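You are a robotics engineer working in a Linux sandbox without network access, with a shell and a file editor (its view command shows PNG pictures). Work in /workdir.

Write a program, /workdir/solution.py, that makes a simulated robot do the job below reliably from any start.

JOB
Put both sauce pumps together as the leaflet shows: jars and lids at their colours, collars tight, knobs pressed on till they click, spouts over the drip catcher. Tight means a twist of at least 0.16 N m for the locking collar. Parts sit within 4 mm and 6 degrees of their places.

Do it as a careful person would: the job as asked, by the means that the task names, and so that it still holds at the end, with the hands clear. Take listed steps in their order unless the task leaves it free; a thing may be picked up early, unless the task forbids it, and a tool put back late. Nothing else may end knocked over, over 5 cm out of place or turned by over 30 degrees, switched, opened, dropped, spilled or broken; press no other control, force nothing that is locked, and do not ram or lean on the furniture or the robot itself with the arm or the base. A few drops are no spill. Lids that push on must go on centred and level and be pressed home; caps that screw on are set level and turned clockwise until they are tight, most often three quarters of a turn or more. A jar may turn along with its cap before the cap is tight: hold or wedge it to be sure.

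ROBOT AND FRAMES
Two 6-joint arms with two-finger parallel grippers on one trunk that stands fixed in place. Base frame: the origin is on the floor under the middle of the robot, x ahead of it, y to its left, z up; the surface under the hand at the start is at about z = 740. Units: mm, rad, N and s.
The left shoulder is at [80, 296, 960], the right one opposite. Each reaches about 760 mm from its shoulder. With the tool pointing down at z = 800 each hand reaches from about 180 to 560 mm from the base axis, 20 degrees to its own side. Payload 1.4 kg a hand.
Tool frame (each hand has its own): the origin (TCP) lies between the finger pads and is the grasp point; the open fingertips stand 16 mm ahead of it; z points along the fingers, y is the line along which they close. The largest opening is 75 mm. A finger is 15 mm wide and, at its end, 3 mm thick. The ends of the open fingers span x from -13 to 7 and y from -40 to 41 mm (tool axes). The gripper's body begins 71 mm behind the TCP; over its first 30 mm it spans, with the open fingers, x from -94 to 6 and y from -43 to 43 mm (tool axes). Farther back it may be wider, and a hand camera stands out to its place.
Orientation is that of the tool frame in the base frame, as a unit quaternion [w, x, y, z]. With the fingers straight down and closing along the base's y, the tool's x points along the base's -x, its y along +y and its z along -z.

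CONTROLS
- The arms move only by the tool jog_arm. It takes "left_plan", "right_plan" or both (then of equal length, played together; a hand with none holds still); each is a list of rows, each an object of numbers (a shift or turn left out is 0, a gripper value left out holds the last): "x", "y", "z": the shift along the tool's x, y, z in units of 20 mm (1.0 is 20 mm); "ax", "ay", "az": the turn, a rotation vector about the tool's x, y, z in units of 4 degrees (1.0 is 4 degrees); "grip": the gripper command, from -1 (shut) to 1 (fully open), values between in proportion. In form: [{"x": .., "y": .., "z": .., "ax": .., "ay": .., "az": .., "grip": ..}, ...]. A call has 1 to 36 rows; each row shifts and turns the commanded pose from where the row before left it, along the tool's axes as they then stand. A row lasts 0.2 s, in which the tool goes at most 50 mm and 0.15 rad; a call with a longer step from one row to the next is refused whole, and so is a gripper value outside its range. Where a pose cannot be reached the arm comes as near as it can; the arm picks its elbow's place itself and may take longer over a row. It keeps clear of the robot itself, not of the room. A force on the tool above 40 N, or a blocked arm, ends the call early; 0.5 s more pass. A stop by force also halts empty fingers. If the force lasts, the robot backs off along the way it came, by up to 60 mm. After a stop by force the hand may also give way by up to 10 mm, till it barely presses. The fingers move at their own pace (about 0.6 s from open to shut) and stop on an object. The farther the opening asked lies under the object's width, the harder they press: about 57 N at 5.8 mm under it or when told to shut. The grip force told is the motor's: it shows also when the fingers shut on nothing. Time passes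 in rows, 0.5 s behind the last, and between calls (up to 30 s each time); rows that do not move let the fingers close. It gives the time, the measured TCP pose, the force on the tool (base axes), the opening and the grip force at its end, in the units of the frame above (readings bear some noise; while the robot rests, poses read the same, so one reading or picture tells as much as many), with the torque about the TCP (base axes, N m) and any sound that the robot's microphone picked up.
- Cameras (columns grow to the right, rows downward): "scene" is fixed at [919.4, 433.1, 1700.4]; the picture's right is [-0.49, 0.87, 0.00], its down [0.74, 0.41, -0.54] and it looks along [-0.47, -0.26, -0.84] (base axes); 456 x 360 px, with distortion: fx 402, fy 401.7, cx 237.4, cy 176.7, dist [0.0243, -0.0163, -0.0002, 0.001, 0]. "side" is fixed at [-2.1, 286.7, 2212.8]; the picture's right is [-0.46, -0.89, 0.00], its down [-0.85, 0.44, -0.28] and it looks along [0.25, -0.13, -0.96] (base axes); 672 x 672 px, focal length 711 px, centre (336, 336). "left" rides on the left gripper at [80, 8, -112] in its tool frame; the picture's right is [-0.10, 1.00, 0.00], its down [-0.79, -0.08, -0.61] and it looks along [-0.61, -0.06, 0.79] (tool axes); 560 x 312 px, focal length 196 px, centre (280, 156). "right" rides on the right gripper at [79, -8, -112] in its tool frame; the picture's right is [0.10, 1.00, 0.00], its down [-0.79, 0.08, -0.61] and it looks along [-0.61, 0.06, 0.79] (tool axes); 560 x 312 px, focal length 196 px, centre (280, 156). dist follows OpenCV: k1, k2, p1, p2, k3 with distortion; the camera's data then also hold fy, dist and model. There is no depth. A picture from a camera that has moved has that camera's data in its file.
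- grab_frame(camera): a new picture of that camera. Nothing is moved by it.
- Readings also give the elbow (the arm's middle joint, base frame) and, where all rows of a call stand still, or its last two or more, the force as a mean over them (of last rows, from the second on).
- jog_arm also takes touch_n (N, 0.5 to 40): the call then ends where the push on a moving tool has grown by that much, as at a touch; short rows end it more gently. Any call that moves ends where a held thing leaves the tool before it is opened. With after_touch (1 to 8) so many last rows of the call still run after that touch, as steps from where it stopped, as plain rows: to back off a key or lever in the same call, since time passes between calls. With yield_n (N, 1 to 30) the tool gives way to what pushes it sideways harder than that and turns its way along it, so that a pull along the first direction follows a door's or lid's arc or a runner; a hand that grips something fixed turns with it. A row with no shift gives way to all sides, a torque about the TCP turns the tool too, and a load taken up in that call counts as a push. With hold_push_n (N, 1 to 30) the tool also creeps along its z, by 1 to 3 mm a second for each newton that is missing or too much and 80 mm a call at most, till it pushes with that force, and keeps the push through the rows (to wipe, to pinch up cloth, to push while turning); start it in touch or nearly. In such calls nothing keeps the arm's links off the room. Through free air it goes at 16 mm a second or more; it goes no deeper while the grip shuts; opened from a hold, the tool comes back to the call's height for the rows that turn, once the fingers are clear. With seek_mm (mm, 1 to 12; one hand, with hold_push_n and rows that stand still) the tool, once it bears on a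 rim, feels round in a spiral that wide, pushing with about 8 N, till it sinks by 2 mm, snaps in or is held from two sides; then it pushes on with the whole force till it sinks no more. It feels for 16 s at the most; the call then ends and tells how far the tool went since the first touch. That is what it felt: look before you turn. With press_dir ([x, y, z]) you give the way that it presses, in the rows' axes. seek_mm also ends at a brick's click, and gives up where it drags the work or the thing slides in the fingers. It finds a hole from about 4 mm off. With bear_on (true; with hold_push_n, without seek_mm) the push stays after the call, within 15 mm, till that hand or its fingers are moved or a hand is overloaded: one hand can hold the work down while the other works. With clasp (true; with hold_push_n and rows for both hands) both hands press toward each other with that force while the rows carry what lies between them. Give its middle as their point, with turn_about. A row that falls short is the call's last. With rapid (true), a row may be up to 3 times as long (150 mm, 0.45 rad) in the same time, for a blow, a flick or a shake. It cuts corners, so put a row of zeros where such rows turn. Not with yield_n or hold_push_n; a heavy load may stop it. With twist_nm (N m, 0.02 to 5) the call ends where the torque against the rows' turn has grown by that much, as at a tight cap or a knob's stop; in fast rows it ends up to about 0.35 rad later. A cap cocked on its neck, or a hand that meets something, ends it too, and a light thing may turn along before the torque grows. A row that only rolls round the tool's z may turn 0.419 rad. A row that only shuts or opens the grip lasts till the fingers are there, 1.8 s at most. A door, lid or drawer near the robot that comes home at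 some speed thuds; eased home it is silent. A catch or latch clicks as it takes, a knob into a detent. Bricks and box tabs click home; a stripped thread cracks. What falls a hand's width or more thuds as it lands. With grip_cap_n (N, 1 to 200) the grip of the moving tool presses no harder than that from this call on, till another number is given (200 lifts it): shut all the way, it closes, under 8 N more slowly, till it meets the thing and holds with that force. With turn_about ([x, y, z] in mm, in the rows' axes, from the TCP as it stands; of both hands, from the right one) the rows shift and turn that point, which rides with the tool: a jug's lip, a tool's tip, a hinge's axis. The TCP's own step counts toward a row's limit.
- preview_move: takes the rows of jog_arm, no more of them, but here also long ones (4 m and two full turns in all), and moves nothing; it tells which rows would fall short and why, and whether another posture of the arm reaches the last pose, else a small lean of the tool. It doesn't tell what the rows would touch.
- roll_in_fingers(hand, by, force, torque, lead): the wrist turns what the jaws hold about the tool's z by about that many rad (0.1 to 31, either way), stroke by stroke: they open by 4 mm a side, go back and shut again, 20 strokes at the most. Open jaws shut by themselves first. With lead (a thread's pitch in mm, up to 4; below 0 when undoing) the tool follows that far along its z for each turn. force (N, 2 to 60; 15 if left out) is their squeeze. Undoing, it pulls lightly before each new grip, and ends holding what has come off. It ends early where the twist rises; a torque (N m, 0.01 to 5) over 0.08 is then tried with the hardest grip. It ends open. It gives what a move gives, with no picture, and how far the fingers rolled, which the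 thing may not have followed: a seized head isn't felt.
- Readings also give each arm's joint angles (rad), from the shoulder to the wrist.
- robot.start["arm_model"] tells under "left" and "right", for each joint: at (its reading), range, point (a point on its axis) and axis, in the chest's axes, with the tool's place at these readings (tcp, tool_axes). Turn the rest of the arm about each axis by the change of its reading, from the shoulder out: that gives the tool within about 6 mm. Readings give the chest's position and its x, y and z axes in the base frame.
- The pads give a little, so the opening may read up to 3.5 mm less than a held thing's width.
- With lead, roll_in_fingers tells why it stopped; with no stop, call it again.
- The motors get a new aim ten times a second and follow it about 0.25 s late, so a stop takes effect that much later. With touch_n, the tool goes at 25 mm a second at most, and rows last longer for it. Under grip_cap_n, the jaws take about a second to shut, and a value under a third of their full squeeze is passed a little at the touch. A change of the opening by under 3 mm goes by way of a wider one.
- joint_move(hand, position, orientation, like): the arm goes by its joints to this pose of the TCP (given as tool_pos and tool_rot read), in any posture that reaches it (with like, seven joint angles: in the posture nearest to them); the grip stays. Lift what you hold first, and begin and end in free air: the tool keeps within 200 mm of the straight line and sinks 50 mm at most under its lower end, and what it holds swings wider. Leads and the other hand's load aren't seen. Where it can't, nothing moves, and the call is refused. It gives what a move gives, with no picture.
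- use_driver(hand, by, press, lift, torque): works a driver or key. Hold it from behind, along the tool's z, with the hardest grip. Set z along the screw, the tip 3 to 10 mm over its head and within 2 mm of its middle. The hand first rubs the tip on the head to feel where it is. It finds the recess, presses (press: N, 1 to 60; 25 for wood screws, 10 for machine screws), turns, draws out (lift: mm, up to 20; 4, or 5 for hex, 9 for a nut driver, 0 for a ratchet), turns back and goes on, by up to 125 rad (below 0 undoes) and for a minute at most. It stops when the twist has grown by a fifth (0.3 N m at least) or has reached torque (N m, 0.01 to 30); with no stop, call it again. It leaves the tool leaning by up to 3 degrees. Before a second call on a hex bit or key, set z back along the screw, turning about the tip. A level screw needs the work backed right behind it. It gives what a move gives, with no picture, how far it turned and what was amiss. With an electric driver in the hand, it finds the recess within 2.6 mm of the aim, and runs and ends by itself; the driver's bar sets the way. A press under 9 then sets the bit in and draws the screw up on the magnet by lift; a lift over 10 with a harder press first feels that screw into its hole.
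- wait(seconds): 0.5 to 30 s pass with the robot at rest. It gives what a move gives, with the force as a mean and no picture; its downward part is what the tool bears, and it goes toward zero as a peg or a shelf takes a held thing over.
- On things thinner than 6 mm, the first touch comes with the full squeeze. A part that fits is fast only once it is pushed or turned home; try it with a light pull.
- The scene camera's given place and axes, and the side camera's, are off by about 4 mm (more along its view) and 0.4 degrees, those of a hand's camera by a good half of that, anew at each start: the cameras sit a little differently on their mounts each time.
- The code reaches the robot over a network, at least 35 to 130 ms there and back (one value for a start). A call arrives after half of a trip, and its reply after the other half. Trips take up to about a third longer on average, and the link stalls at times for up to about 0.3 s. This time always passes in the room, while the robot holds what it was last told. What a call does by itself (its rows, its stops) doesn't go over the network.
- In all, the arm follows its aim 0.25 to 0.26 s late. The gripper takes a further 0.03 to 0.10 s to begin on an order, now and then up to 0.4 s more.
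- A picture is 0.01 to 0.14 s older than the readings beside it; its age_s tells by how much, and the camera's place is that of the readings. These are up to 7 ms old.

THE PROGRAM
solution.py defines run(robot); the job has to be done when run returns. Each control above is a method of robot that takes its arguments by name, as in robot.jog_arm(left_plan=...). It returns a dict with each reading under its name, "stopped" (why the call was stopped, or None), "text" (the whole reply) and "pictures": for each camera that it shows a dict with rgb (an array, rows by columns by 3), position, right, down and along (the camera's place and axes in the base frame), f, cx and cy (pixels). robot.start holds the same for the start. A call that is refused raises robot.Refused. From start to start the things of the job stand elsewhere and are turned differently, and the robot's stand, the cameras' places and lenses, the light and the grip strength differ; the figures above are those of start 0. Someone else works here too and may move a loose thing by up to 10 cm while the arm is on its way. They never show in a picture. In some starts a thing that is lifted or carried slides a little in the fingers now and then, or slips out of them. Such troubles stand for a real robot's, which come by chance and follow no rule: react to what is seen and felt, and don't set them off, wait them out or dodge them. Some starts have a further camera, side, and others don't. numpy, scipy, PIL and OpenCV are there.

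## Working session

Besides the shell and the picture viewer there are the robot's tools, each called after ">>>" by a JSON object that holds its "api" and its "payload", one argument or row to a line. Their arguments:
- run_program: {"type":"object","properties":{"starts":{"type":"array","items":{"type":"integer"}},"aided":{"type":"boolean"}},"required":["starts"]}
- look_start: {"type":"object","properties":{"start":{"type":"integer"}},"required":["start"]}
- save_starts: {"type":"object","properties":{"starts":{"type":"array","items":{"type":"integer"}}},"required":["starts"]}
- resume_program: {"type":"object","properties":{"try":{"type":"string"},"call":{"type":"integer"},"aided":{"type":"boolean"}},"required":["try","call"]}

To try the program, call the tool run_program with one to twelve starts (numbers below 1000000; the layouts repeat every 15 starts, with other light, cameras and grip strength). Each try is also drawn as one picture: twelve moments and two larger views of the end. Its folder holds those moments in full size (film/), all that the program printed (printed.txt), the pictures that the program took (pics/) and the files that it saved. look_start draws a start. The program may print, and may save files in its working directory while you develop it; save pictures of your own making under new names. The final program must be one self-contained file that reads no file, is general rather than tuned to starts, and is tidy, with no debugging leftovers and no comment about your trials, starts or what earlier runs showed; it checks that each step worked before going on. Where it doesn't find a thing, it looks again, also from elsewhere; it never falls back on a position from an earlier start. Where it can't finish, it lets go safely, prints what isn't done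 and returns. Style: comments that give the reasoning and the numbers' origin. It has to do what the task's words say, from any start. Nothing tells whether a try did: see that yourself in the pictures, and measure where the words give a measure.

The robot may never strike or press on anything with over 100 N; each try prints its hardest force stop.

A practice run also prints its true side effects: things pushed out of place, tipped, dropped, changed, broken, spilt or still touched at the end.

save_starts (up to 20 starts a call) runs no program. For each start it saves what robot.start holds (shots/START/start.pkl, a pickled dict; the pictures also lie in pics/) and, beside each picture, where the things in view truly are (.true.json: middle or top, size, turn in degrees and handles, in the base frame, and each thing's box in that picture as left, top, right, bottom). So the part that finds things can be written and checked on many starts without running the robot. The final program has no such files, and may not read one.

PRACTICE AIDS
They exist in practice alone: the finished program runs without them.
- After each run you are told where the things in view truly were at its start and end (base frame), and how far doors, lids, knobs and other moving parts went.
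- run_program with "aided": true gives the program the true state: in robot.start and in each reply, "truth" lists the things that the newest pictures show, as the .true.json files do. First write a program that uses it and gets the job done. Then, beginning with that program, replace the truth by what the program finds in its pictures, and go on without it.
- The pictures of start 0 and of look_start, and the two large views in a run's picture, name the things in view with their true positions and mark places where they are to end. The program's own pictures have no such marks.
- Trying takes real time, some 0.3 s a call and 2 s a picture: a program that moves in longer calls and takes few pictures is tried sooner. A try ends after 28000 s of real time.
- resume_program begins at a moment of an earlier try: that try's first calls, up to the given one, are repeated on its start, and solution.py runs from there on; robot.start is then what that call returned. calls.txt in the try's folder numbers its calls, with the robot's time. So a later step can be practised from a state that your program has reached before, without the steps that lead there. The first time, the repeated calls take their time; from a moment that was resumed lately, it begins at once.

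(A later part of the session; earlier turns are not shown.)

View /workdir/view/sides.png

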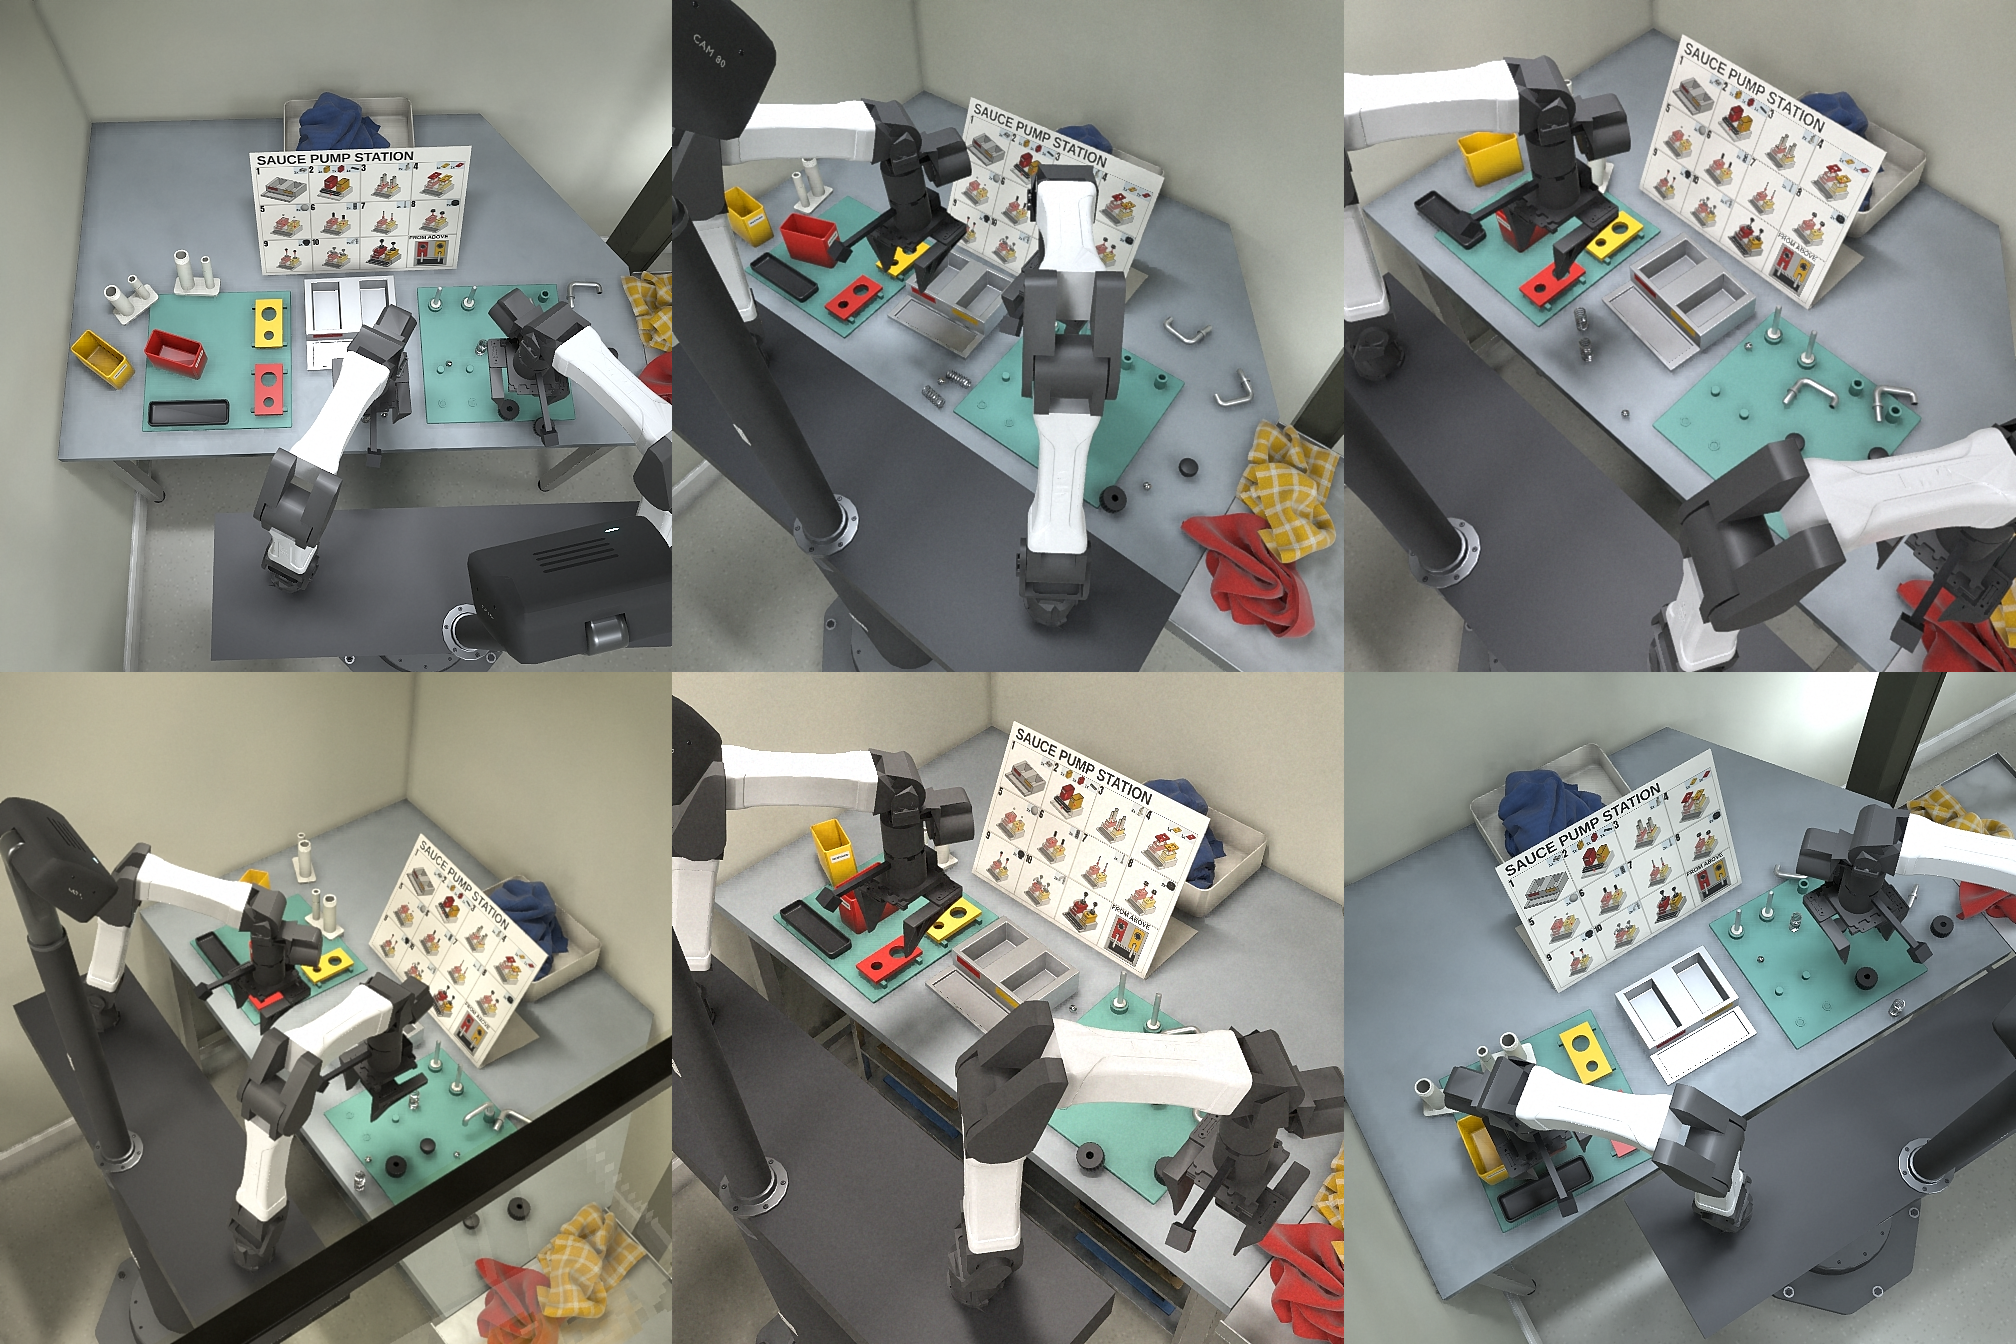

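View /workdir/view/scenes.png

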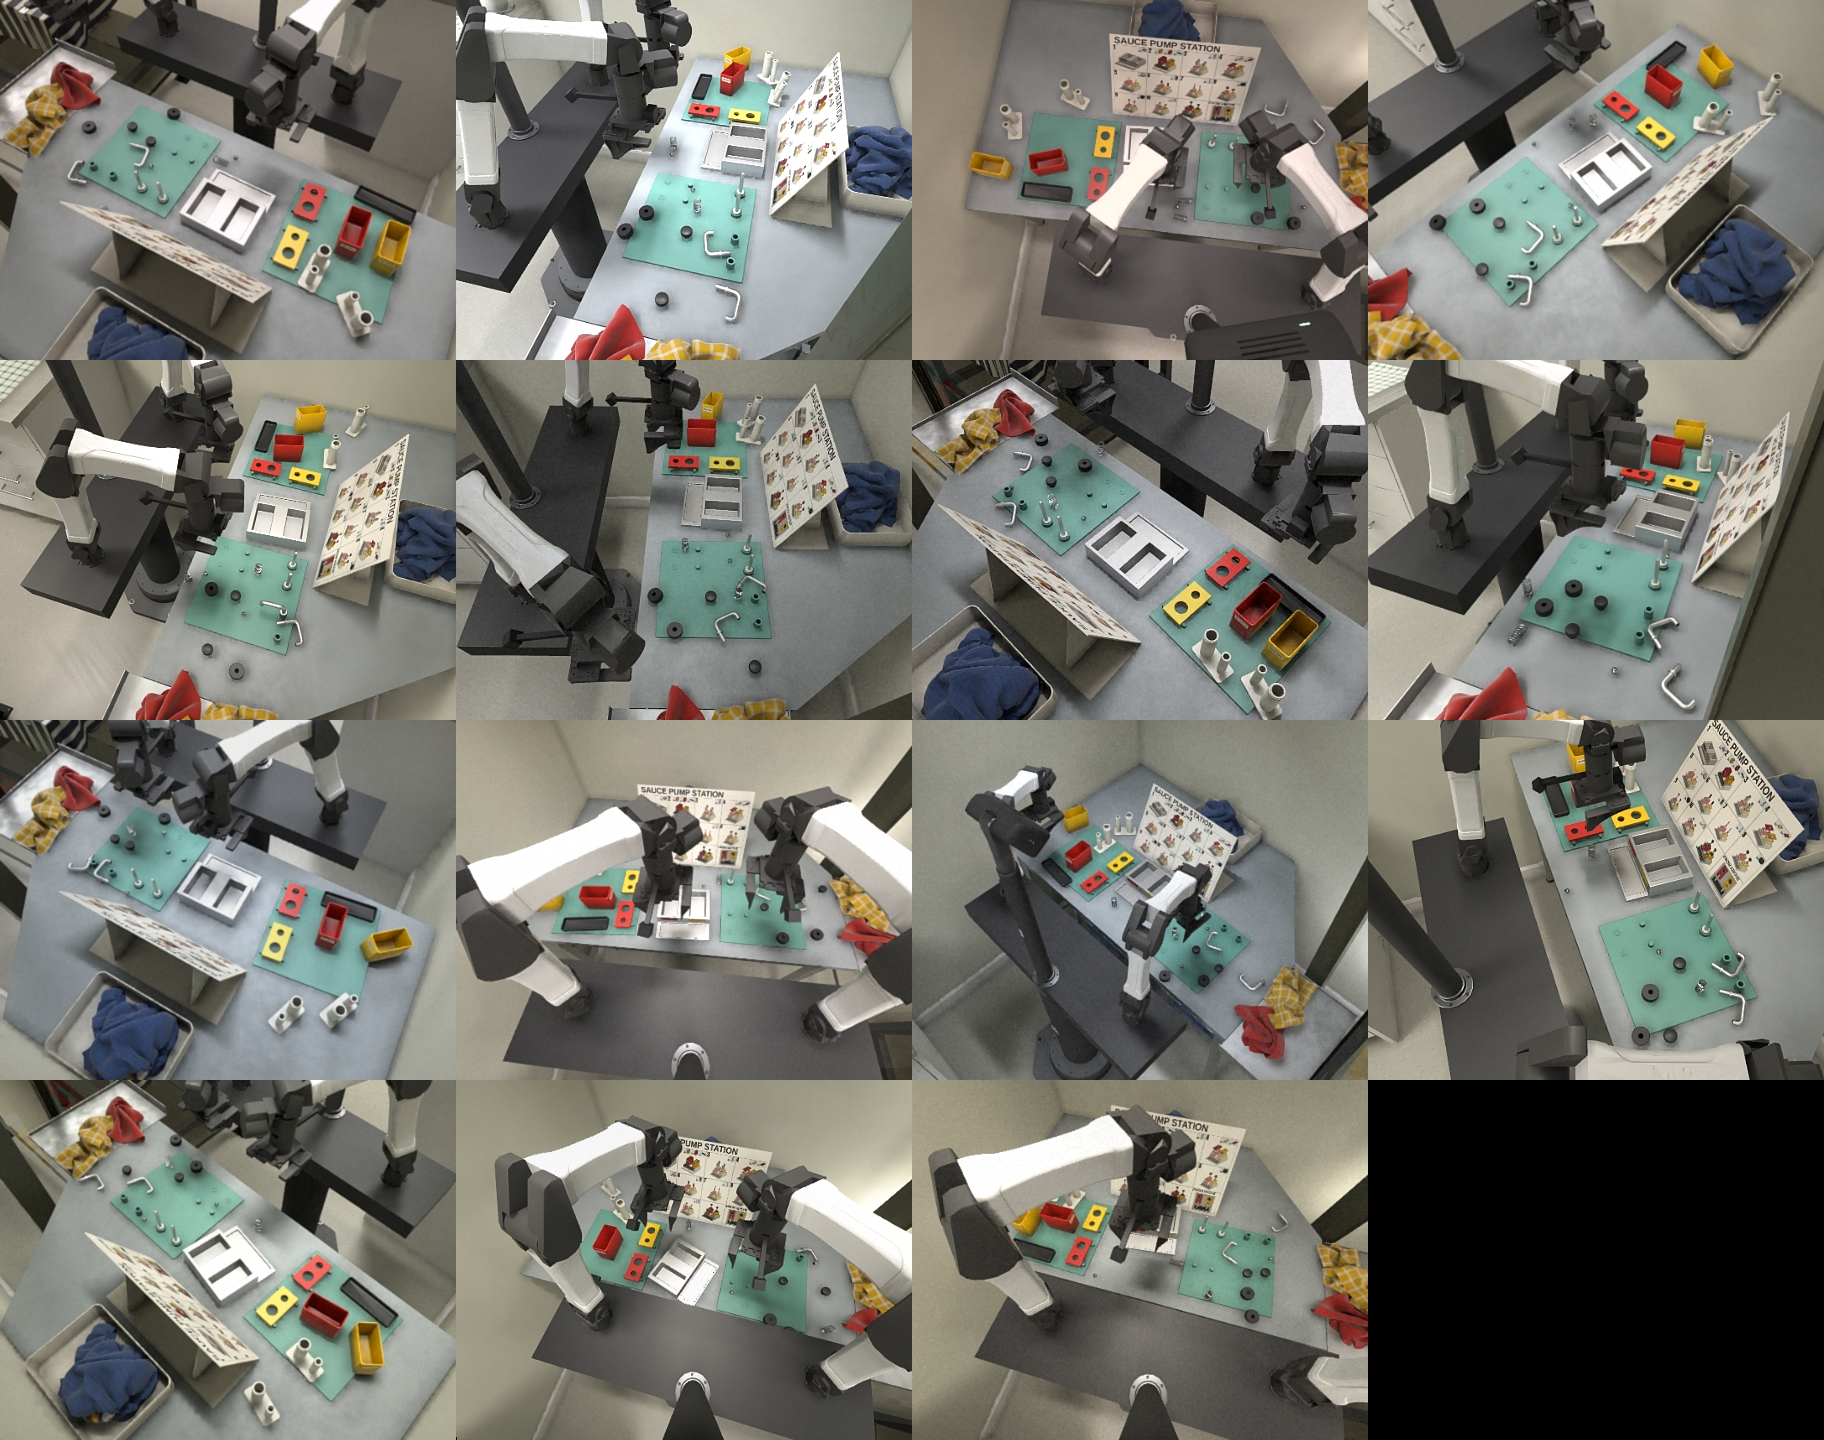

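```bash
cd /workdir; python3 -c "
import pickle
for s in range(15):
    d=pickle.load(open(f'shots/{s}/start.pkl','rb'))
    p=d['pictures']
    print(s,list(p), p['scene']['position'], p['scene']['f'], p['side']['position'] if 'side' in p else None, d['left_tool_pos'], d['right_tool_pos'], p['left']['f'], p['right']['f'],d['chest position'], d['chest axes'][0])
print(list(d))
"
python3 -c "
from PIL import Image
W=Image.new('RGB',(1800,1000))
im=Image.open('shots/5/pics/000_side.png').crop((290,40,560,320)).resize((945,980),Image.LANCZOS);W.paste(im,(0,0))
im=Image.open('shots/3/pics/000_side.png').crop((290,30,550,320)).resize((845,942),Image.LANCZOS);W.paste(im,(950,0))
W.save('view/a.png')"; which gcc g++ cc clang; python3 -V; pip list 2>/dev/null | head -50
```

```text
0 ['scene', 'right', 'left', 'side'] [ 919.4  433.1 1700.4] 402.0 [-2.1000e+00  2.8670e+02  2.2128e+03] [318.4, 234.0, 974.3] [292.3, -421.0, 1022.5] 195.9 195.9 [0.1, 0.1, 960.1] [1.0, -0.0002, 0.0]
1 ['scene', 'right', 'left', 'side'] [ 630.  -681.1 1523.4] 355.3 [ -45.6  225.9 2256.6] [296.3, 155.2, 974.7] [316.4, -107.2, 974.9] 195.9 195.9 [-0.1, 0.0, 960.1] [1.0, -0.0002, 0.0]
2 ['scene', 'right', 'left', 'side'] [  79.1  155.3 1988.7] 390.9 [-161.1 -398.1 1703.5] [294.7, 156.4, 974.6] [319.1, -93.6, 975.3] 195.9 195.9 [0.1, 0.1, 960.0] [1.0, 0.0, 0.0]
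3 ['scene', 'right', 'left', 'side'] [ 902.3 -304.2 1762.8] 412.2 [ -45.8 -405.5 1762.8] [287.5, 169.1, 999.9] [272.3, -448.1, 973.6] 195.9 195.9 [-0.0, 0.0, 959.9] [1.0, 0.0, 0.0]
4 ['scene', 'right', 'left', 'side'] [ 578.9 -604.3 1725.2] 346.3 [-206.4 -933.3 2290.1] [269.2, 51.2, 975.9] [332.3, -211.8, 975.7] 195.9 195.9 [-0.0, -0.0, 960.1] [1.0, -0.0002, 0.0]
5 ['scene', 'right', 'left', 'side'] [ 441.9 -675.2 1647.3] 356.4 [-246.6 -646.7 1893.5] [312.7, 115.6, 975.2] [250.4, -477.3, 972.8] 195.9 195.9 [0.1, 0.2, 960.1] [1.0, -0.0002, 0.0]
6 ['scene', 'right', 'left', 'side'] [ 822.6  606.1 1665.3] 426.6 [ -64.7  460.1 2183.7] [236.4, 492.6, 973.8] [268.9, -67.3, 1013.0] 195.9 195.9 [-0.1, 0.0, 960.1] [1.0, -0.0002, 0.0]
7 ['scene', 'right', 'left', 'side'] [ 624.6 -826.6 1462.7] 408.3 [  68.6  323.  1922.5] [267.0, 63.1, 975.2] [335.5, -267.4, 975.0] 195.9 195.9 [-0.2, 0.0, 960.1] [1.0, -0.0002, 0.0]
8 ['scene', 'right', 'left', 'side'] [ 873.3  429.3 1765.3] 383.4 [-226.2 -765.  2344.4] [319.2, 95.8, 975.7] [308.5, -136.4, 976.8] 195.9 195.9 [0.1, -0.1, 960.1] [1.0, -0.0002, 0.0]
9 ['scene', 'right', 'left', 'side'] [  22.     6.1 1489.6] 217.9 [ 677.1  -29.6 1954.4] [258.1, 94.2, 1014.5] [296.8, -151.5, 1017.5] 195.9 195.9 [-0.1, 0.0, 960.1] [1.0, -0.0002, 0.0]
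10 ['scene', 'right', 'left', 'side'] [-350.6 -779.5 2314.6] 495.2 [ 858.7  519.  1732.4] [281.2, 438.4, 973.2] [320.1, -230.5, 975.1] 195.9 195.9 [0.2, -0.0, 959.7] [1.0, -0.0002, 0.0]
11 ['scene', 'right', 'left', 'side'] [ 154.2 -408.8 1755.6] 436.5 [ 787.4 -217.7 1755.5] [341.8, 268.1, 974.4] [300.1, -393.9, 972.6] 195.9 195.9 [0.2, -0.0, 960.0] [1.0, -0.0002, 0.0]
12 ['scene', 'right', 'left', 'side'] [ 919.5  507.9 1754.8] 399.4 [  34.4 -378.  1754.8] [316.0, 104.6, 975.3] [305.9, -132.7, 975.7] 195.9 195.9 [0.1, 0.1, 960.0] [1.0, -0.0002, 0.0]
13 ['scene', 'right', 'left', 'side'] [  14.9   16.  1484.4] 215.2 [ 342.9 -582.6 1655.8] [336.8, 205.2, 975.4] [265.4, -67.8, 975.6] 195.9 195.9 [-0.1, 0.2, 960.1] [1.0, 0.0, 0.0]
14 ['scene', 'right', 'left', 'side'] [  13.    16.2 1482.9] 231.9 [-274.6 -566.  1416.6] [251.6, 102.7, 1016.8] [255.0, -469.6, 1019.9] 195.9 195.9 [-0.1, -0.2, 960.0] [1.0, -0.0002, 0.0]
['stopped', 'text', 'time_s', 'left_tool_pos', 'left_tool_rot', 'left_contact_force', 'left_torque', 'left_grip_width', 'left_grip_force', 'left_joint angles', 'left_elbow', 'right_tool_pos', 'right_tool_rot', 'right_contact_force', 'right_torque', 'right_grip_width', 'right_grip_force', 'right_joint angles', 'right_elbow', 'chest position', 'chest axes', 'head pan, tilt', 'pictures', 'arm_model']
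Python 3.13.15which: no gcc in (/usr/local/sbin:/usr/local/bin:/usr/sbin:/usr/bin:/sbin:/bin)
which: no g++ in (/usr/local/sbin:/usr/local/bin:/usr/sbin:/usr/bin:/sbin:/bin)
which: no cc in (/usr/local/sbin:/usr/local/bin:/usr/sbin:/usr/bin:/sbin:/bin)
which: no clang in (/usr/local/sbin:/usr/local/bin:/usr/sbin:/usr/bin:/sbin:/bin)
```

View /workdir/view/a.png

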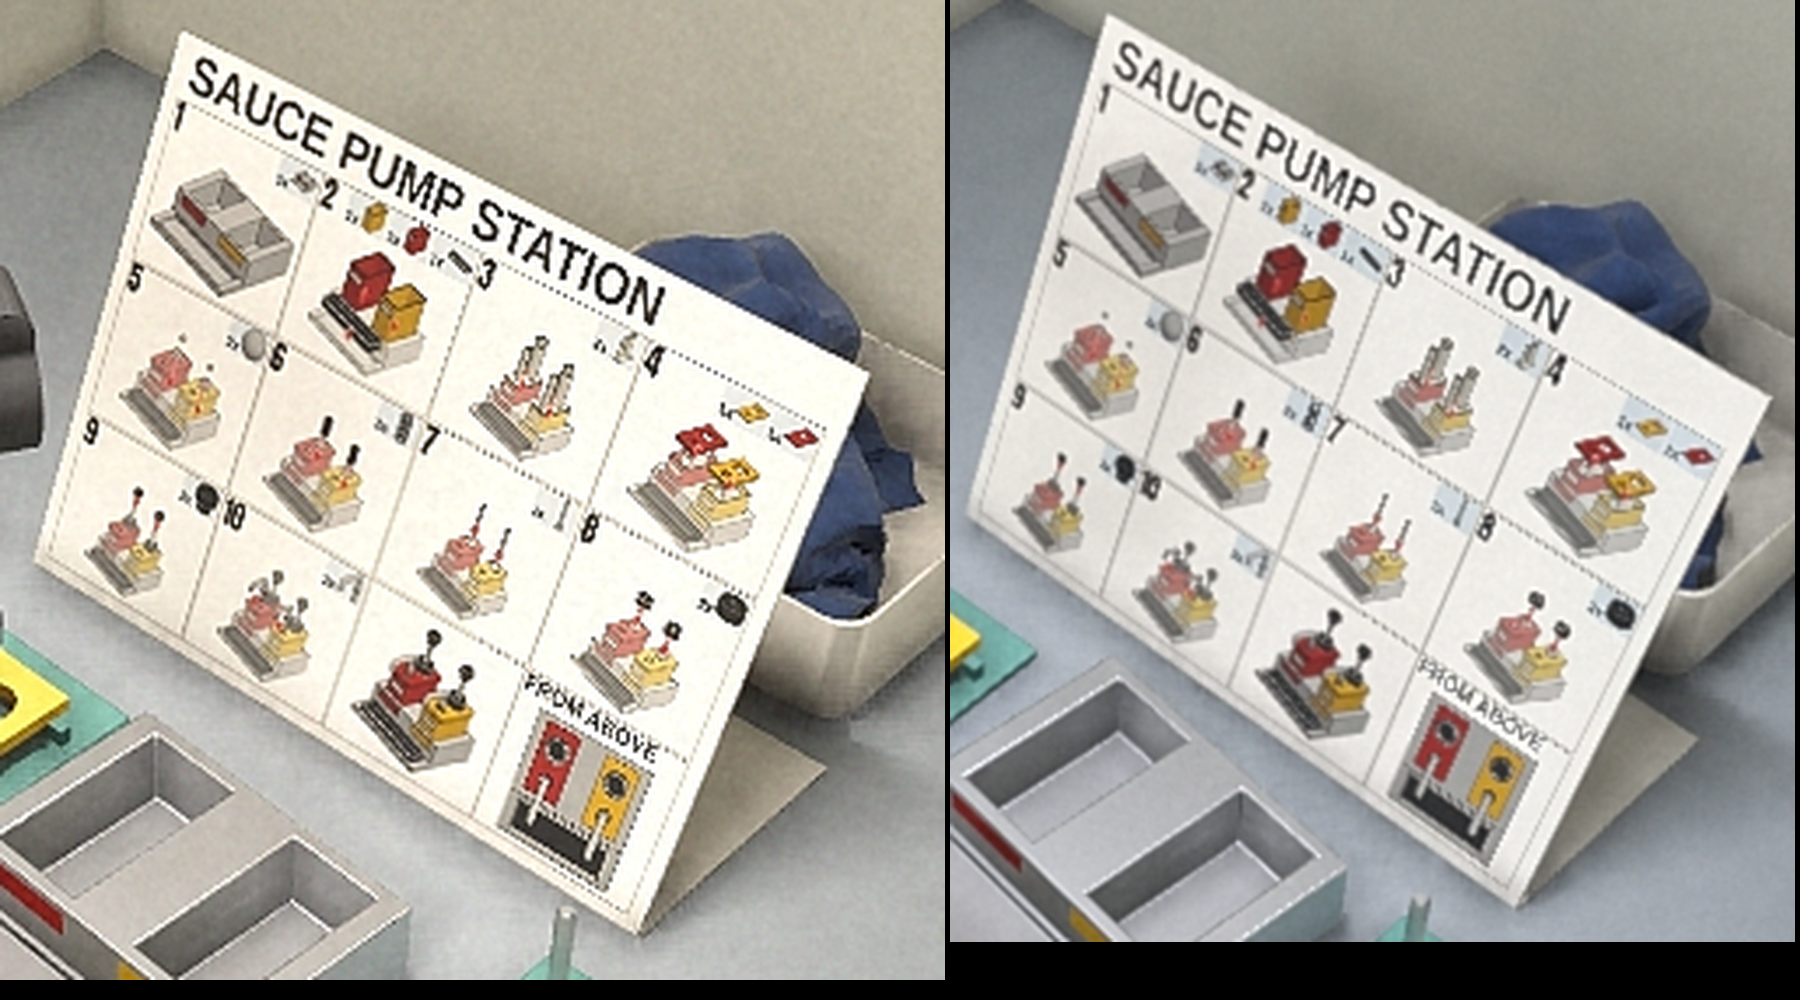

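```bash
cd /workdir; mkdir -p src; cat > tools/kin0.py <<'EOF'
import pickle, numpy as np
from scipy.spatial.transform import Rotation as Ro
np.set_printoptions(precision=3, suppress=True)
for s in [0,1,5]:
    d=pickle.load(open(f'/workdir/shots/{s}/start.pkl','rb'))
    for h in ['left','right']:
        m=d['arm_model'][h]
        P=np.array(m['point']);A=np.array(m['axis']);at=np.array(m['at'])
        def fk(q):
            T=np.eye(4);out=[]
            for i in range(7):
                out.append((T[:3,:3]@P[i]+T[:3,3],T[:3,:3]@A[i]))
                if i==2: continue
                R=Ro.from_rotvec(A[i]/np.linalg.norm(A[i])*(q[i]-at[i])).as_matrix()
                M=np.eye(4);M[:3,:3]=R;M[:3,3]=P[i]-R@P[i];T=T@M
            return out,T[:3,:3]@np.array(m['tcp'])+T[:3,3],T[:3,:3]@np.array(m['tool_axes']).T
        o,p,R=fk([0,0,0,np.pi/2,np.pi/2,np.pi/2,0])
        print(s,h)
        if s==0:
          for a in o: print('  ',a[0],a[1])
        print('  tcp',p,R.ravel())
EOF
python3 tools/kin0.py
cat > solution.py <<'EOF'
import numpy as np, pickle, time
from scipy.spatial.transform import Rotation as Ro
np.set_printoptions(precision=2, suppress=True)
def pose(r,h):
    q=r[h+'_tool_rot']; return np.array(r[h+'_tool_pos']),Ro.from_quat([q[1],q[2],q[3],q[0]])
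def show(tag,r,h='left'):
    p,R=pose(r,h)
    print(tag,r['time_s'],p,np.degrees((R*Ro.from_euler('y',180,degrees=True).inv()).as_rotvec()),r[h+'_contact_force'],r[h+'_torque'],r[h+'_grip_width'],r['stopped'],list(r.get('pictures',{})),round(time.time()-T0,1))
def run(robot):
    global T0; T0=time.time()
    print([a for a in dir(robot) if not a.startswith('_')])
    r=robot.start; show('start',r)
    print(r.get('truth'))
    r=robot.jog_arm(left_plan=[{}]); show('zero',r); print(r['text']); print(list(r))
    for i in range(2):
        r=robot.jog_arm(left_plan=[{}]); show('zero',r)
    r=robot.jog_arm(left_plan=[{'x':-1}]*4); show('x-80',r)
    r=robot.jog_arm(left_plan=[{}]); show('zero',r)
    r=robot.wait(seconds=1); show('wait',r)
    r=robot.jog_arm(left_plan=[{'x':1}]*4); show('x+80',r)
    r=robot.jog_arm(left_plan=[{}]); show('zero',r)
    r=robot.jog_arm(left_plan=[{'z':1}]*4); show('z+80',r)
    r=robot.jog_arm(left_plan=[{}]); show('zero',r)
    for i in range(6):
        r=robot.jog_arm(left_plan=[{'z':-.1}]); show('z-2',r)
    for i in range(6):
        r=robot.jog_arm(left_plan=[{'y':.1}]); show('y+2',r)
    for i in range(6):
        r=robot.jog_arm(left_plan=[{'y':-.1}]); show('y-2',r)
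    for i in range(5):
        r=robot.jog_arm(left_plan=[{'x':.1}]); show('x+2',r)
    for i in range(5):
        r=robot.jog_arm(left_plan=[{'x':-.1}]); show('x-2',r)
    r=robot.preview_move(left_plan=[{'x':-20}]); print(r['text']); print(list(r))
    r=robot.joint_move(hand='left',position=[300,300,950],orientation=[0,0,1,0]); show('jm',r); print(r['text'])
    r=robot.jog_arm(left_plan=[{}]); show('zero',r)
    r=robot.grab_frame(camera='left'); print(r['text'],list(r), {k:v for k,v in r['pictures']['left'].items() if k!='rgb'}); print(time.time()-T0)
    r=robot.grab_frame(camera='left'); print(time.time()-T0)
    r=robot.grab_frame(camera='scene'); print(time.time()-T0)
    import os,sys; print(os.getcwd(), os.cpu_count(), sys.version)
EOF
```

```text
0 left
   [ 60.  300.  -40.9] [ 0.  0. -1.]
   [ 79.99  299.932   0.   ] [0. 1. 0.]
   [ 79.99  299.932   0.   ] [0. 0. 0.]
   [ 80.01  300.003 263.972] [0. 1. 0.]
   [325.053 299.977 324.017] [0. 1. 0.]
   [364.465 299.971 249.993] [ 1. -0. -0.]
   [324.959 300.015 214.716] [ 0. -0.  1.]
  tcp [280.978 300.012  83.707] [-1.  0. -0.  0.  1.  0.  0.  0. -1.]
0 right
   [  60.  -300.   -40.9] [0. 0. 1.]
   [  80.024 -299.939    0.   ] [-0.  1.  0.]
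   [  80.024 -299.939    0.   ] [0. 0. 0.]
   [  80.034 -299.983  264.01 ] [-0.  1. -0.]
   [ 325.022 -299.998  323.955] [-0.  1.  0.]
   [ 364.493 -300.06   250.001] [-1.  0.  0.]
   [ 324.969 -300.047  214.65 ] [-0. -0. -1.]
  tcp [ 280.962 -300.031   83.645] [-1.  0. -0.  0.  1. -0.  0. -0. -1.]
1 left
  tcp [280.941 300.064  83.747] [-1.  0. -0. -0.  1.  0.  0.  0. -1.]
1 right
  tcp [ 280.989 -299.995   83.675] [-1.  0. -0.  0.  1. -0.  0. -0. -1.]
5 left
  tcp [280.994 299.988  83.715] [-1. -0. -0. -0.  1.  0.  0.  0. -1.]
5 right
  tcp [ 281.022 -299.995   83.682] [-1.  0.  0.  0.  1.  0. -0.  0. -1.]
```

>>> {"api": "run_program", "payload": {
  "starts": [0],
  "aided": true
}}

```text
start 0: the program ran to its end; ended at 33 s after 44 calls; force stops 0; side effects: none; picture: runs/002_start0/film.png
truly, at the start (base frame, mm): pump stand middle [486.0, 165.0, 766.0], turned -90.0 degrees; drip catcher middle [278.0, 525.0, 756.0], turned 87.0 degrees; red sauce jar middle [419.0, 478.0, 790.0], turned -86.0 degrees; pump body middle [596.0, 551.0, 799.0], turned -44.0 degrees; red jar lid middle [370.0, 349.0, 764.0], turned -86.0 degrees; valve ball middle [479.0, -95.0, 755.0], turned 65.0 degrees; pump spring middle [364.0, 69.0, 750.0], turned -178.0 degrees; pump plunger middle [550.0, -5.0, 792.0], turned -90.0 degrees; pump spout middle [468.0, -153.0, 756.0], turned -76.0 degrees; yellow sauce jar middle [413.0, 569.0, 790.0], turned -86.0 degrees; pump body middle [542.0, 435.0, 800.0], turned 87.0 degrees; yellow jar lid middle [513.0, 359.0, 764.0], turned -86.0 degrees; valve ball middle [331.0, 99.0, 747.0], turned -24.0 degrees; pump spring middle [661.0, -107.0, 762.0], turned -80.0 degrees; pump plunger middle [550.0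, -75.0, 792.0], turned -90.0 degrees; pump spout middle [588.0, -263.0, 748.0], turned 105.0 degrees
truly, at the end (base frame, mm): pump stand middle [486.0, 165.0, 766.0], turned -90.0 degrees; drip catcher middle [278.0, 525.0, 756.0], turned 87.0 degrees; red sauce jar middle [419.0, 478.0, 790.0], turned -86.0 degrees; pump body middle [596.0, 551.0, 799.0], turned -44.0 degrees; red jar lid middle [370.0, 349.0, 764.0], turned -86.0 degrees; valve ball middle [479.0, -95.0, 755.0], turned 65.0 degrees; pump spring middle [364.0, 69.0, 750.0], turned -178.0 degrees; pump plunger middle [550.0, -5.0, 792.0], turned -90.0 degrees; pump spout middle [468.0, -153.0, 756.0], turned -76.0 degrees; yellow sauce jar middle [413.0, 569.0, 790.0], turned -86.0 degrees; pump body middle [542.0, 435.0, 800.0], turned 87.0 degrees; yellow jar lid middle [513.0, 359.0, 764.0], turned -86.0 degrees; valve ball middle [331.0, 99.0, 747.0], turned -24.0 degrees; pump spring middle [661.0, -107.0, 762.0], turned -80.0 degrees; pump plunger middle [550.0, -75.0, 792.0], turned -90.0 degrees; pump spout middle [588.0, -263.0, 748.0], turned 105.0 degrees
e [] 18.9
x+2 25.1 [316.9 235.4 904.3] [ 0.34 -0.11 -0.34] [4.3, -0.7, -0.1] [-0.01, 0.01, -0.04] 75.0 None [] 19.3
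x+2 25.8 [315.6 234.8 905.3] [ 0.34 -0.34 -0.23] [1.6, 0.4, -0.1] [0.0, 0.0, -0.04] 75.0 None [] 19.7
x+2 26.6 [313.3 234.8 904.8] [ 0.34 -0.11 -0.23] [3.0, 0.1, 0.2] [0.01, 0.03, -0.02] 75.0 None [] 20.2
x+2 27.3 [310.4 235.6 904.9] [ 0.46  0.   -0.23] [1.5, -0.8, -0.1] [-0.05, 0.03, -0.02] 75.0 None [] 20.8
x-2 28.1 [310.4 235.6 904.9] [ 0.46  0.   -0.23] [0.3, 0.4, -0.2] [0.03, 0.0, 0.0] 75.0 None [] 21.9
x-2 28.8 [310.4 235.5 904.9] [ 0.46  0.   -0.23] [-1.3, 1.1, -2.0] [0.01, -0.04, -0.04] 75.0 None [] 22.7
x-2 29.6 [312.1 235.3 905.5] [ 0.23 -0.23 -0.23] [-2.8, 1.5, -1.2] [0.0, -0.05, -0.02] 75.0 None [] 23.4
x-2 30.3 [314.7 234.6 906.3] [ 0.23 -0.34 -0.23] [-5.0, 1.4, -1.9] [0.04, 0.0, -0.02] 75.0 None [] 24.2
x-2 31.1 [316.1 234.7 905.6] [ 0.34 -0.34 -0.11] [-2.6, 0.3, -1.0] [-0.01, -0.01, -0.04] 75.0 None [] 24.9
left hand would fall short: row 1 (row 1: joint 4 at its end (1 is at the shoulder); short by 211.0 mm and 0.0 rad; no clear posture reaches the last pose from here)
['stopped', 'text', 'left hand would fall short', 'truth', 'pictures']
jm 32.0 [299.  300.1 945.2] [ 0.46  0.92 -0.11] [1.3, -0.3, -0.4] [0.04, 0.0, 0.07] 75.0 None [] 25.6
time_s: 32.0
left_tool_pos: [299.0, 300.1, 945.2]
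left_tool_rot: [-0.008, 0.001, 1.0, 0.004]
left_contact_force: [1.3, -0.3, -0.4]
left_torque: [0.04, 0.0, 0.07]
left_grip_width: 75.0
left_grip_force: 0.1
left_joint angles: [0.005, 0.066, 0.0, 1.899, 1.192, 1.58, 0.003]
left_elbow: [97.0, 300.1, 1222.9]
right_tool_pos: [292.6, -420.6, 1022.6]
right_tool_rot: [0.003, 0.001, 1.0, -0.006]
right_contact_force: [0.3, -0.3, 0.5]
right_torque: [0.0, 0.0, -0.04]
right_grip_width: 75.0
right_grip_force: 0.1
right_joint angles: [-0.407, 0.117, 0.0, 1.531, 1.484, 1.58, -0.405]
right_elbow: [107.0, -319.9, 1222.1]
chest position: [0.1, 0.1, 960.1]
chest axes: [[1.0, 0.0, 0.0], [0.0, 1.0, 0.0], [0.0, 0.0, 1.0]]
zero 32.7 [298.9 300.  945.9] [0.34 0.69 0.  ] [0.6, 0.2, -0.8] [0.05, -0.02, 0.03] 75.0 None [] 26.1
taken ['stopped', 'text', 'taken', 'truth', 'pictures'] {'position': array([ 222.1,  307.4, 1059.4]), 'right': array([0.1, 1. , 0. ]), 'down': array([ 0.79, -0.08,  0.6 ]), 'along': array([ 0.6 , -0.06, -0.8 ]), 'f': 195.9, 'cx': 280.0, 'cy': 156.0, 'age_s': 0.029}
26.785885334014893
27.155720233917236
27.619139909744263
/workdir/runs/002_start0 2 3.13.15 (main, Aug  5 2026, 12:25:43) [GCC 15.3.0]
```

```bash
cd /workdir/runs/002_start0; ls . pics film; cut -c1-400 printed.txt | grep -v "^right_\|^chest" | head -70; cat pics/*left.json | tail -1; head -3 calls.txt; cat pics/*.true.json | head -c 300
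```

```text
.:
calls.txt
film
film.png
pics
printed.txt
solution.py

film:
00_0s.png
01_6s.png
02_6s.png
03_12s.png
04_17s.png
05_22s.png
06_22s.png
07_27s.png
08_33s.png
09_33s.png
10_33s.png
11_33s.png

pics:
000_left.json
000_left.png
000_right.json
000_right.png
000_scene.json
000_scene.png
000_side.json
000_side.png
048_left.json
048_left.png
049_left.json
049_left.png
050_scene.json
050_scene.png
['Refused', 'start']
start 0.0 [318.4 234.  974.3] [ 0.34 -0.23 -0.11] [-0.2, 0.0, -0.1] [-0.01, 0.0, -0.05] 75.0 None ['scene', 'right', 'left', 'side'] 0.0
[{'name': 'pump stand', 'centre': [486.0, 165.0, 766.0], 'size': [190.0, 187.0, 52.0], 'yaw': -90.0, 'tilt': 0, 'foot_top_z': [740.0, 792.0]}, {'name': 'drip catcher', 'centre': [278.0, 525.0, 756.0], 'size': [160.0, 50.0, 18.0], 'yaw': 87.0, 'tilt': 12, 'foot_top_z': [740.0, 772.0]}, {'name': 'red sauce jar', 'centre': [419.0, 478.0, 790.0], 'size': [54.0, 104.0, 85.0], 'yaw': -86.0, 'tilt': 0, '
zero 0.8 [318.5 234.2 974.3] [ 0.34 -0.34 -0.11] [1.1, -0.2, -0.5] [-0.02, 0.01, 0.0] 75.0 None [] 0.7
time_s: 0.8
left_tool_pos: [318.5, 234.2, 974.3]
left_tool_rot: [0.003, 0.001, 1.0, 0.003]
left_contact_force: [1.1, -0.2, -0.5]
left_mean force: [-0.18, 0.24, 0.08]
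left_torque: [-0.02, 0.01, 0.0]
left_grip_width: 75.0
left_grip_force: 0.0
left_joint angles: [0.218, 0.14, 0.0, 1.698, 1.3, 1.578, 0.216]
left_elbow: [114.9, 288.1, 1221.1]
left joints allow a turn about the tool's z of: [2.443, -1.92]
['stopped', 'text', 'time_s', 'left_tool_pos', 'left_tool_rot', 'left_contact_force', 'left_mean force', 'left_torque', 'left_grip_width', 'left_grip_force', 'left_joint angles', 'left_elbow', 'right_tool_pos', 'right_tool_rot', 'right_contact_force', 'right_mean force', 'right_torque', 'right_grip_width', 'right_grip_force', 'right_joint angles', 'right_elbow', "left joints allow a turn about the
zero 1.6 [318.5 234.2 974.3] [ 0.34 -0.34 -0.11] [-0.1, -0.8, -0.6] [0.0, -0.03, 0.04] 75.0 None [] 1.3
zero 2.3 [318.5 234.2 974.3] [ 0.34 -0.34 -0.11] [0.2, 0.0, 0.0] [-0.02, 0.02, 0.03] 75.0 None [] 1.7
x-80 3.6 [395.6 233.3 975. ] [ 0.34 -0.57  0.  ] [-5.5, 0.4, -1.9] [0.03, -0.06, 0.04] 75.0 None [] 2.7
zero 4.4 [395.9 233.3 975. ] [ 0.34 -0.57  0.  ] [-4.3, 0.5, -2.0] [-0.02, -0.03, 0.0] 75.0 None [] 3.1
wait 5.9 [396.4 233.1 975.2] [ 0.34 -0.69  0.  ] [-3.4, -0.3, -1.7] [0.0, -0.04, 0.04] 75.0 None [] 4.1
x+80 7.3 [320.2 235.  973.4] [ 0.34  0.34 -0.34] [3.1, -0.7, 2.0] [-0.01, 0.06, -0.02] 75.0 None [] 5.3
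zero 8.0 [319.1 235.5 972.7] [ 0.34  0.34 -0.34] [2.8, -0.3, 2.4] [0.0, 0.02, -0.01] 75.0 None [] 5.9
z+80 9.4 [320.9 234.6 898.8] [ 0.23 -0.92 -0.23] [-0.5, 0.8, 1.6] [-0.03, 0.03, -0.03] 75.0 None [] 6.8
zero 10.1 [321.1 234.6 898.5] [ 0.23 -0.92 -0.23] [0.3, 1.0, 1.6] [-0.01, -0.01, -0.05] 75.0 None [] 7.4
z-2 10.9 [320.9 234.9 898.7] [ 0.23 -0.92 -0.23] [0.2, -0.6, 0.3] [-0.02, 0.02, -0.03] 75.0 None [] 8.1
z-2 11.6 [319.6 235.2 898.8] [ 0.34 -0.57 -0.23] [-0.9, 0.0, -0.2] [0.0, -0.04, 0.01] 75.0 None [] 8.5
z-2 12.4 [318.5 235.2 899.1] [ 0.34 -0.34 -0.23] [-3.0, 0.3, -1.9] [-0.03, -0.03, -0.02] 75.0 None [] 9.3
z-2 13.1 [316.6 235.5 899.5] [ 0.46  0.11 -0.23] [-1.6, 0.5, -1.8] [-0.02, -0.04, 0.0] 75.0 None [] 9.8
z-2 13.9 [316.6 235.7 900.4] [ 0.46  0.23 -0.23] [-1.3, 0.5, -1.1] [0.0, -0.05, -0.01] 75.0 None [] 10.2
z-2 14.6 [316.8 235.7 902.2] [ 0.46  0.34 -0.23] [-1.8, 0.6, -0.7] [-0.02, -0.01, -0.03] 75.0 None [] 10.6
y+2 15.4 [316.5 236.7 902.3] [ 0.46  0.46 -0.11] [0.3, -0.1, -2.6] [-0.02, -0.04, 0.03] 75.0 None [] 11.3
y+2 16.1 [316.6 237.9 902.6] [ 0.46  0.46 -0.11] [0.5, -0.5, -1.0] [-0.03, -0.09, 0.02] 75.0 None [] 11.9
y+2 16.9 [317.1 240.1 902.5] [0.46 0.46 0.  ] [-0.5, -0.3, -1.4] [0.0, -0.03, 0.06] 75.0 None [] 12.5
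y+2 17.6 [317.7 241.4 902.7] [0.46 0.46 0.  ] [0.1, -0.2, -1.9] [0.03, -0.06, 0.02] 75.0 None [] 13.5
y+2 18.4 [318.1 243.7 902.6] [0.46 0.34 0.  ] [1.2, -1.1, -0.9] [0.05, -0.01, 0.0] 75.0 None [] 14.1
y+2 19.1 [318.8 245.8 902.9] [0.46 0.23 0.  ] [-1.1, -0.1, -0.4] [0.02, 0.01, 0.06] 75.0 None [] 14.7
y-2 19.8 [318.5 245.  903.3] [ 0.46  0.23 -0.11] [0.1, -0.5, 0.1] [0.0, -0.02, 0.02] 75.0 None [] 15.3
y-2 20.6 [318.3 244.  903.1] [ 0.34  0.23 -0.23] [0.2, 0.3, -0.7] [0.0, -0.01, -0.03] 75.0 None [] 15.9
y-2 21.3 [318.1 242.3 903.4] [ 0.34  0.23 -0.23] [0.9, 0.7, -1.5] [0.0, -0.03, -0.07] 75.0 None [] 16.5
y-2 22.1 [317.8 240.6 903.3] [ 0.34  0.23 -0.23] [0.9, 0.2, -0.8] [-0.02, -0.05, -0.03] 75.0 None [] 17.1
y-2 22.8 [317.3 237.9 903.1] [ 0.34  0.23 -0.34] [0.1, 0.6, -1.3] [0.0, -0.02, -0.04] 75.0 None [] 17.9
y-2 23.6 [317.1 236.4 903.4] [ 0.34  0.23 -0.34] [-1.5, 1.0, -0.6] [0.02, 0.0, -0.01] 75.0 None [] 18.4
x+2 24.3 [317.  235.6 903.6] [ 0.34  0.11 -0.34] [0.3, 0.7, -1.0] [0.01, -0.03, -0.03] 75.0 None [] 18.9
x+2 25.1 [316.9 235.4 904.3] [ 0.34 -0.11 -0.34] [4.3, -0.7, -0.1] [-0.01, 0.01, -0.04] 75.0 None [] 19.3
x+2 25.8 [315.6 234.8 905.3] [ 0.34 -0.34 -0.23] [1.6, 0.4, -0.1] [0.0, 0.0, -0.04] 75.0 None [] 19.7
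x+2 26.6 [313.3 234.8 904.8] [ 0.34 -0.11 -0.23] [3.0, 0.1, 0.2] [0.01, 0.03, -0.02] 75.0 None [] 20.2
x+2 27.3 [310.4 235.6 904.9] [ 0.46  0.   -0.23] [1.5, -0.8, -0.1] [-0.05, 0.03, -0.02] 75.0 None [] 20.8
x-2 28.1 [310.4 235.6 904.9] [ 0.46  0.   -0.23] [0.3, 0.4, -0.2] [0.03, 0.0, 0.0] 75.0 None [] 21.9
x-2 28.8 [310.4 235.5 904.9] [ 0.46  0.   -0.23] [-1.3, 1.1, -2.0] [0.01, -0.04, -0.04] 75.0 None [] 22.7
x-2 29.6 [312.1 235.3 905.5] [ 0.23 -0.23 -0.23] [-2.8, 1.5, -1.2] [0.0, -0.05, -0.02] 75.0 None [] 23.4
x-2 30.3 [314.7 234.6 906.3] [ 0.23 -0.34 -0.23] [-5.0, 1.4, -1.9] [0.04, 0.0, -0.02] 75.0 None [] 24.2
x-2 31.1 [316.1 234.7 905.6] [ 0.34 -0.34 -0.11] [-2.6, 0.3, -1.0] [-0.01, -0.01, -0.04] 75.0 None [] 24.9
left hand would fall short: row 1 (row 1: joint 4 at its end (1 is at the shoulder); short by 211.0 mm and 0.0 rad; no clear posture reaches the last pose from here)
['stopped', 'text', 'left hand would fall short', 'truth', 'pictures']
jm 32.0 [299.  300.1 945.2] [ 0.46  0.92 -0.11] [1.3, -0.3, -0.4] [0.04, 0.0, 0.07] 75.0 None [] 25.6
time_s: 32.0
left_tool_pos: [299.0, 300.1, 945.2]
left_tool_rot: [-0.008, 0.001, 1.0, 0.004]
left_contact_force: [1.3, -0.3, -0.4]
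left_torque: [0.04, 0.0, 0.07]
left_grip_width: 75.0
left_grip_force: 0.1
left_joint angles: [0.005, 0.066, 0.0, 1.899, 1.192, 1.58, 0.003]
left_elbow: [97.0, 300.1, 1222.9]
zero 32.7 [298.9 300.  945.9] [0.34 0.69 0.  ] [0.6, 0.2, -0.8] [0.05, -0.02, 0.03] 75.0 None [] 26.1
taken ['stopped', 'text', 'taken', 'truth', 'pictures'] {'position': array([ 222.1,  307.4, 1059.4]), 'right': array([0.1, 1. , 0. ]), 'down': array([ 0.79, -0.08,  0.6 ]), 'along': array([ 0.6 , -0.06, -0.8 ]), 'f': 195.9, 'cx': 280.0, 'cy': 156.0, 'age_s': 0.029}
26.785885334014893
27.155720233917236
27.619139909744263
{"position": [240.0, 241.1, 1086.3], "right": [0.0981, 0.9952, 0.0058], "down": [0.7837, -0.0808, 0.6158], "along": [0.6134, -0.0559, -0.7879], "f": 195.9, "cx": 280.0, "cy": 156.0, "age_s": 0.015}{"position": [222.1, 307.4, 1059.4], "right": [0.0956, 0.9954, 0.0032], "down": [0.7943, -0.0782, 0.6024], "along": [0.6, -0.0551, -0.7981], "f": 195.9, "cx": 280.0, "cy": 156.0, "age_s": 0.029}{"position": [222.1, 307.4, 1059.4], "right": [0.0956, 0.9954, 0.0032], "down": [0.7943, -0.0782, 0.6024], "along": [0.5999, -0.0551, -0.7982], "f": 195.9, "cx": 280.0, "cy": 156.0, "age_s": 0.045}1 0.8 s jog_arm
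2 1.6 s jog_arm
3 2.3 s jog_armcat: 'pics/*.true.json': No such file or directory
```

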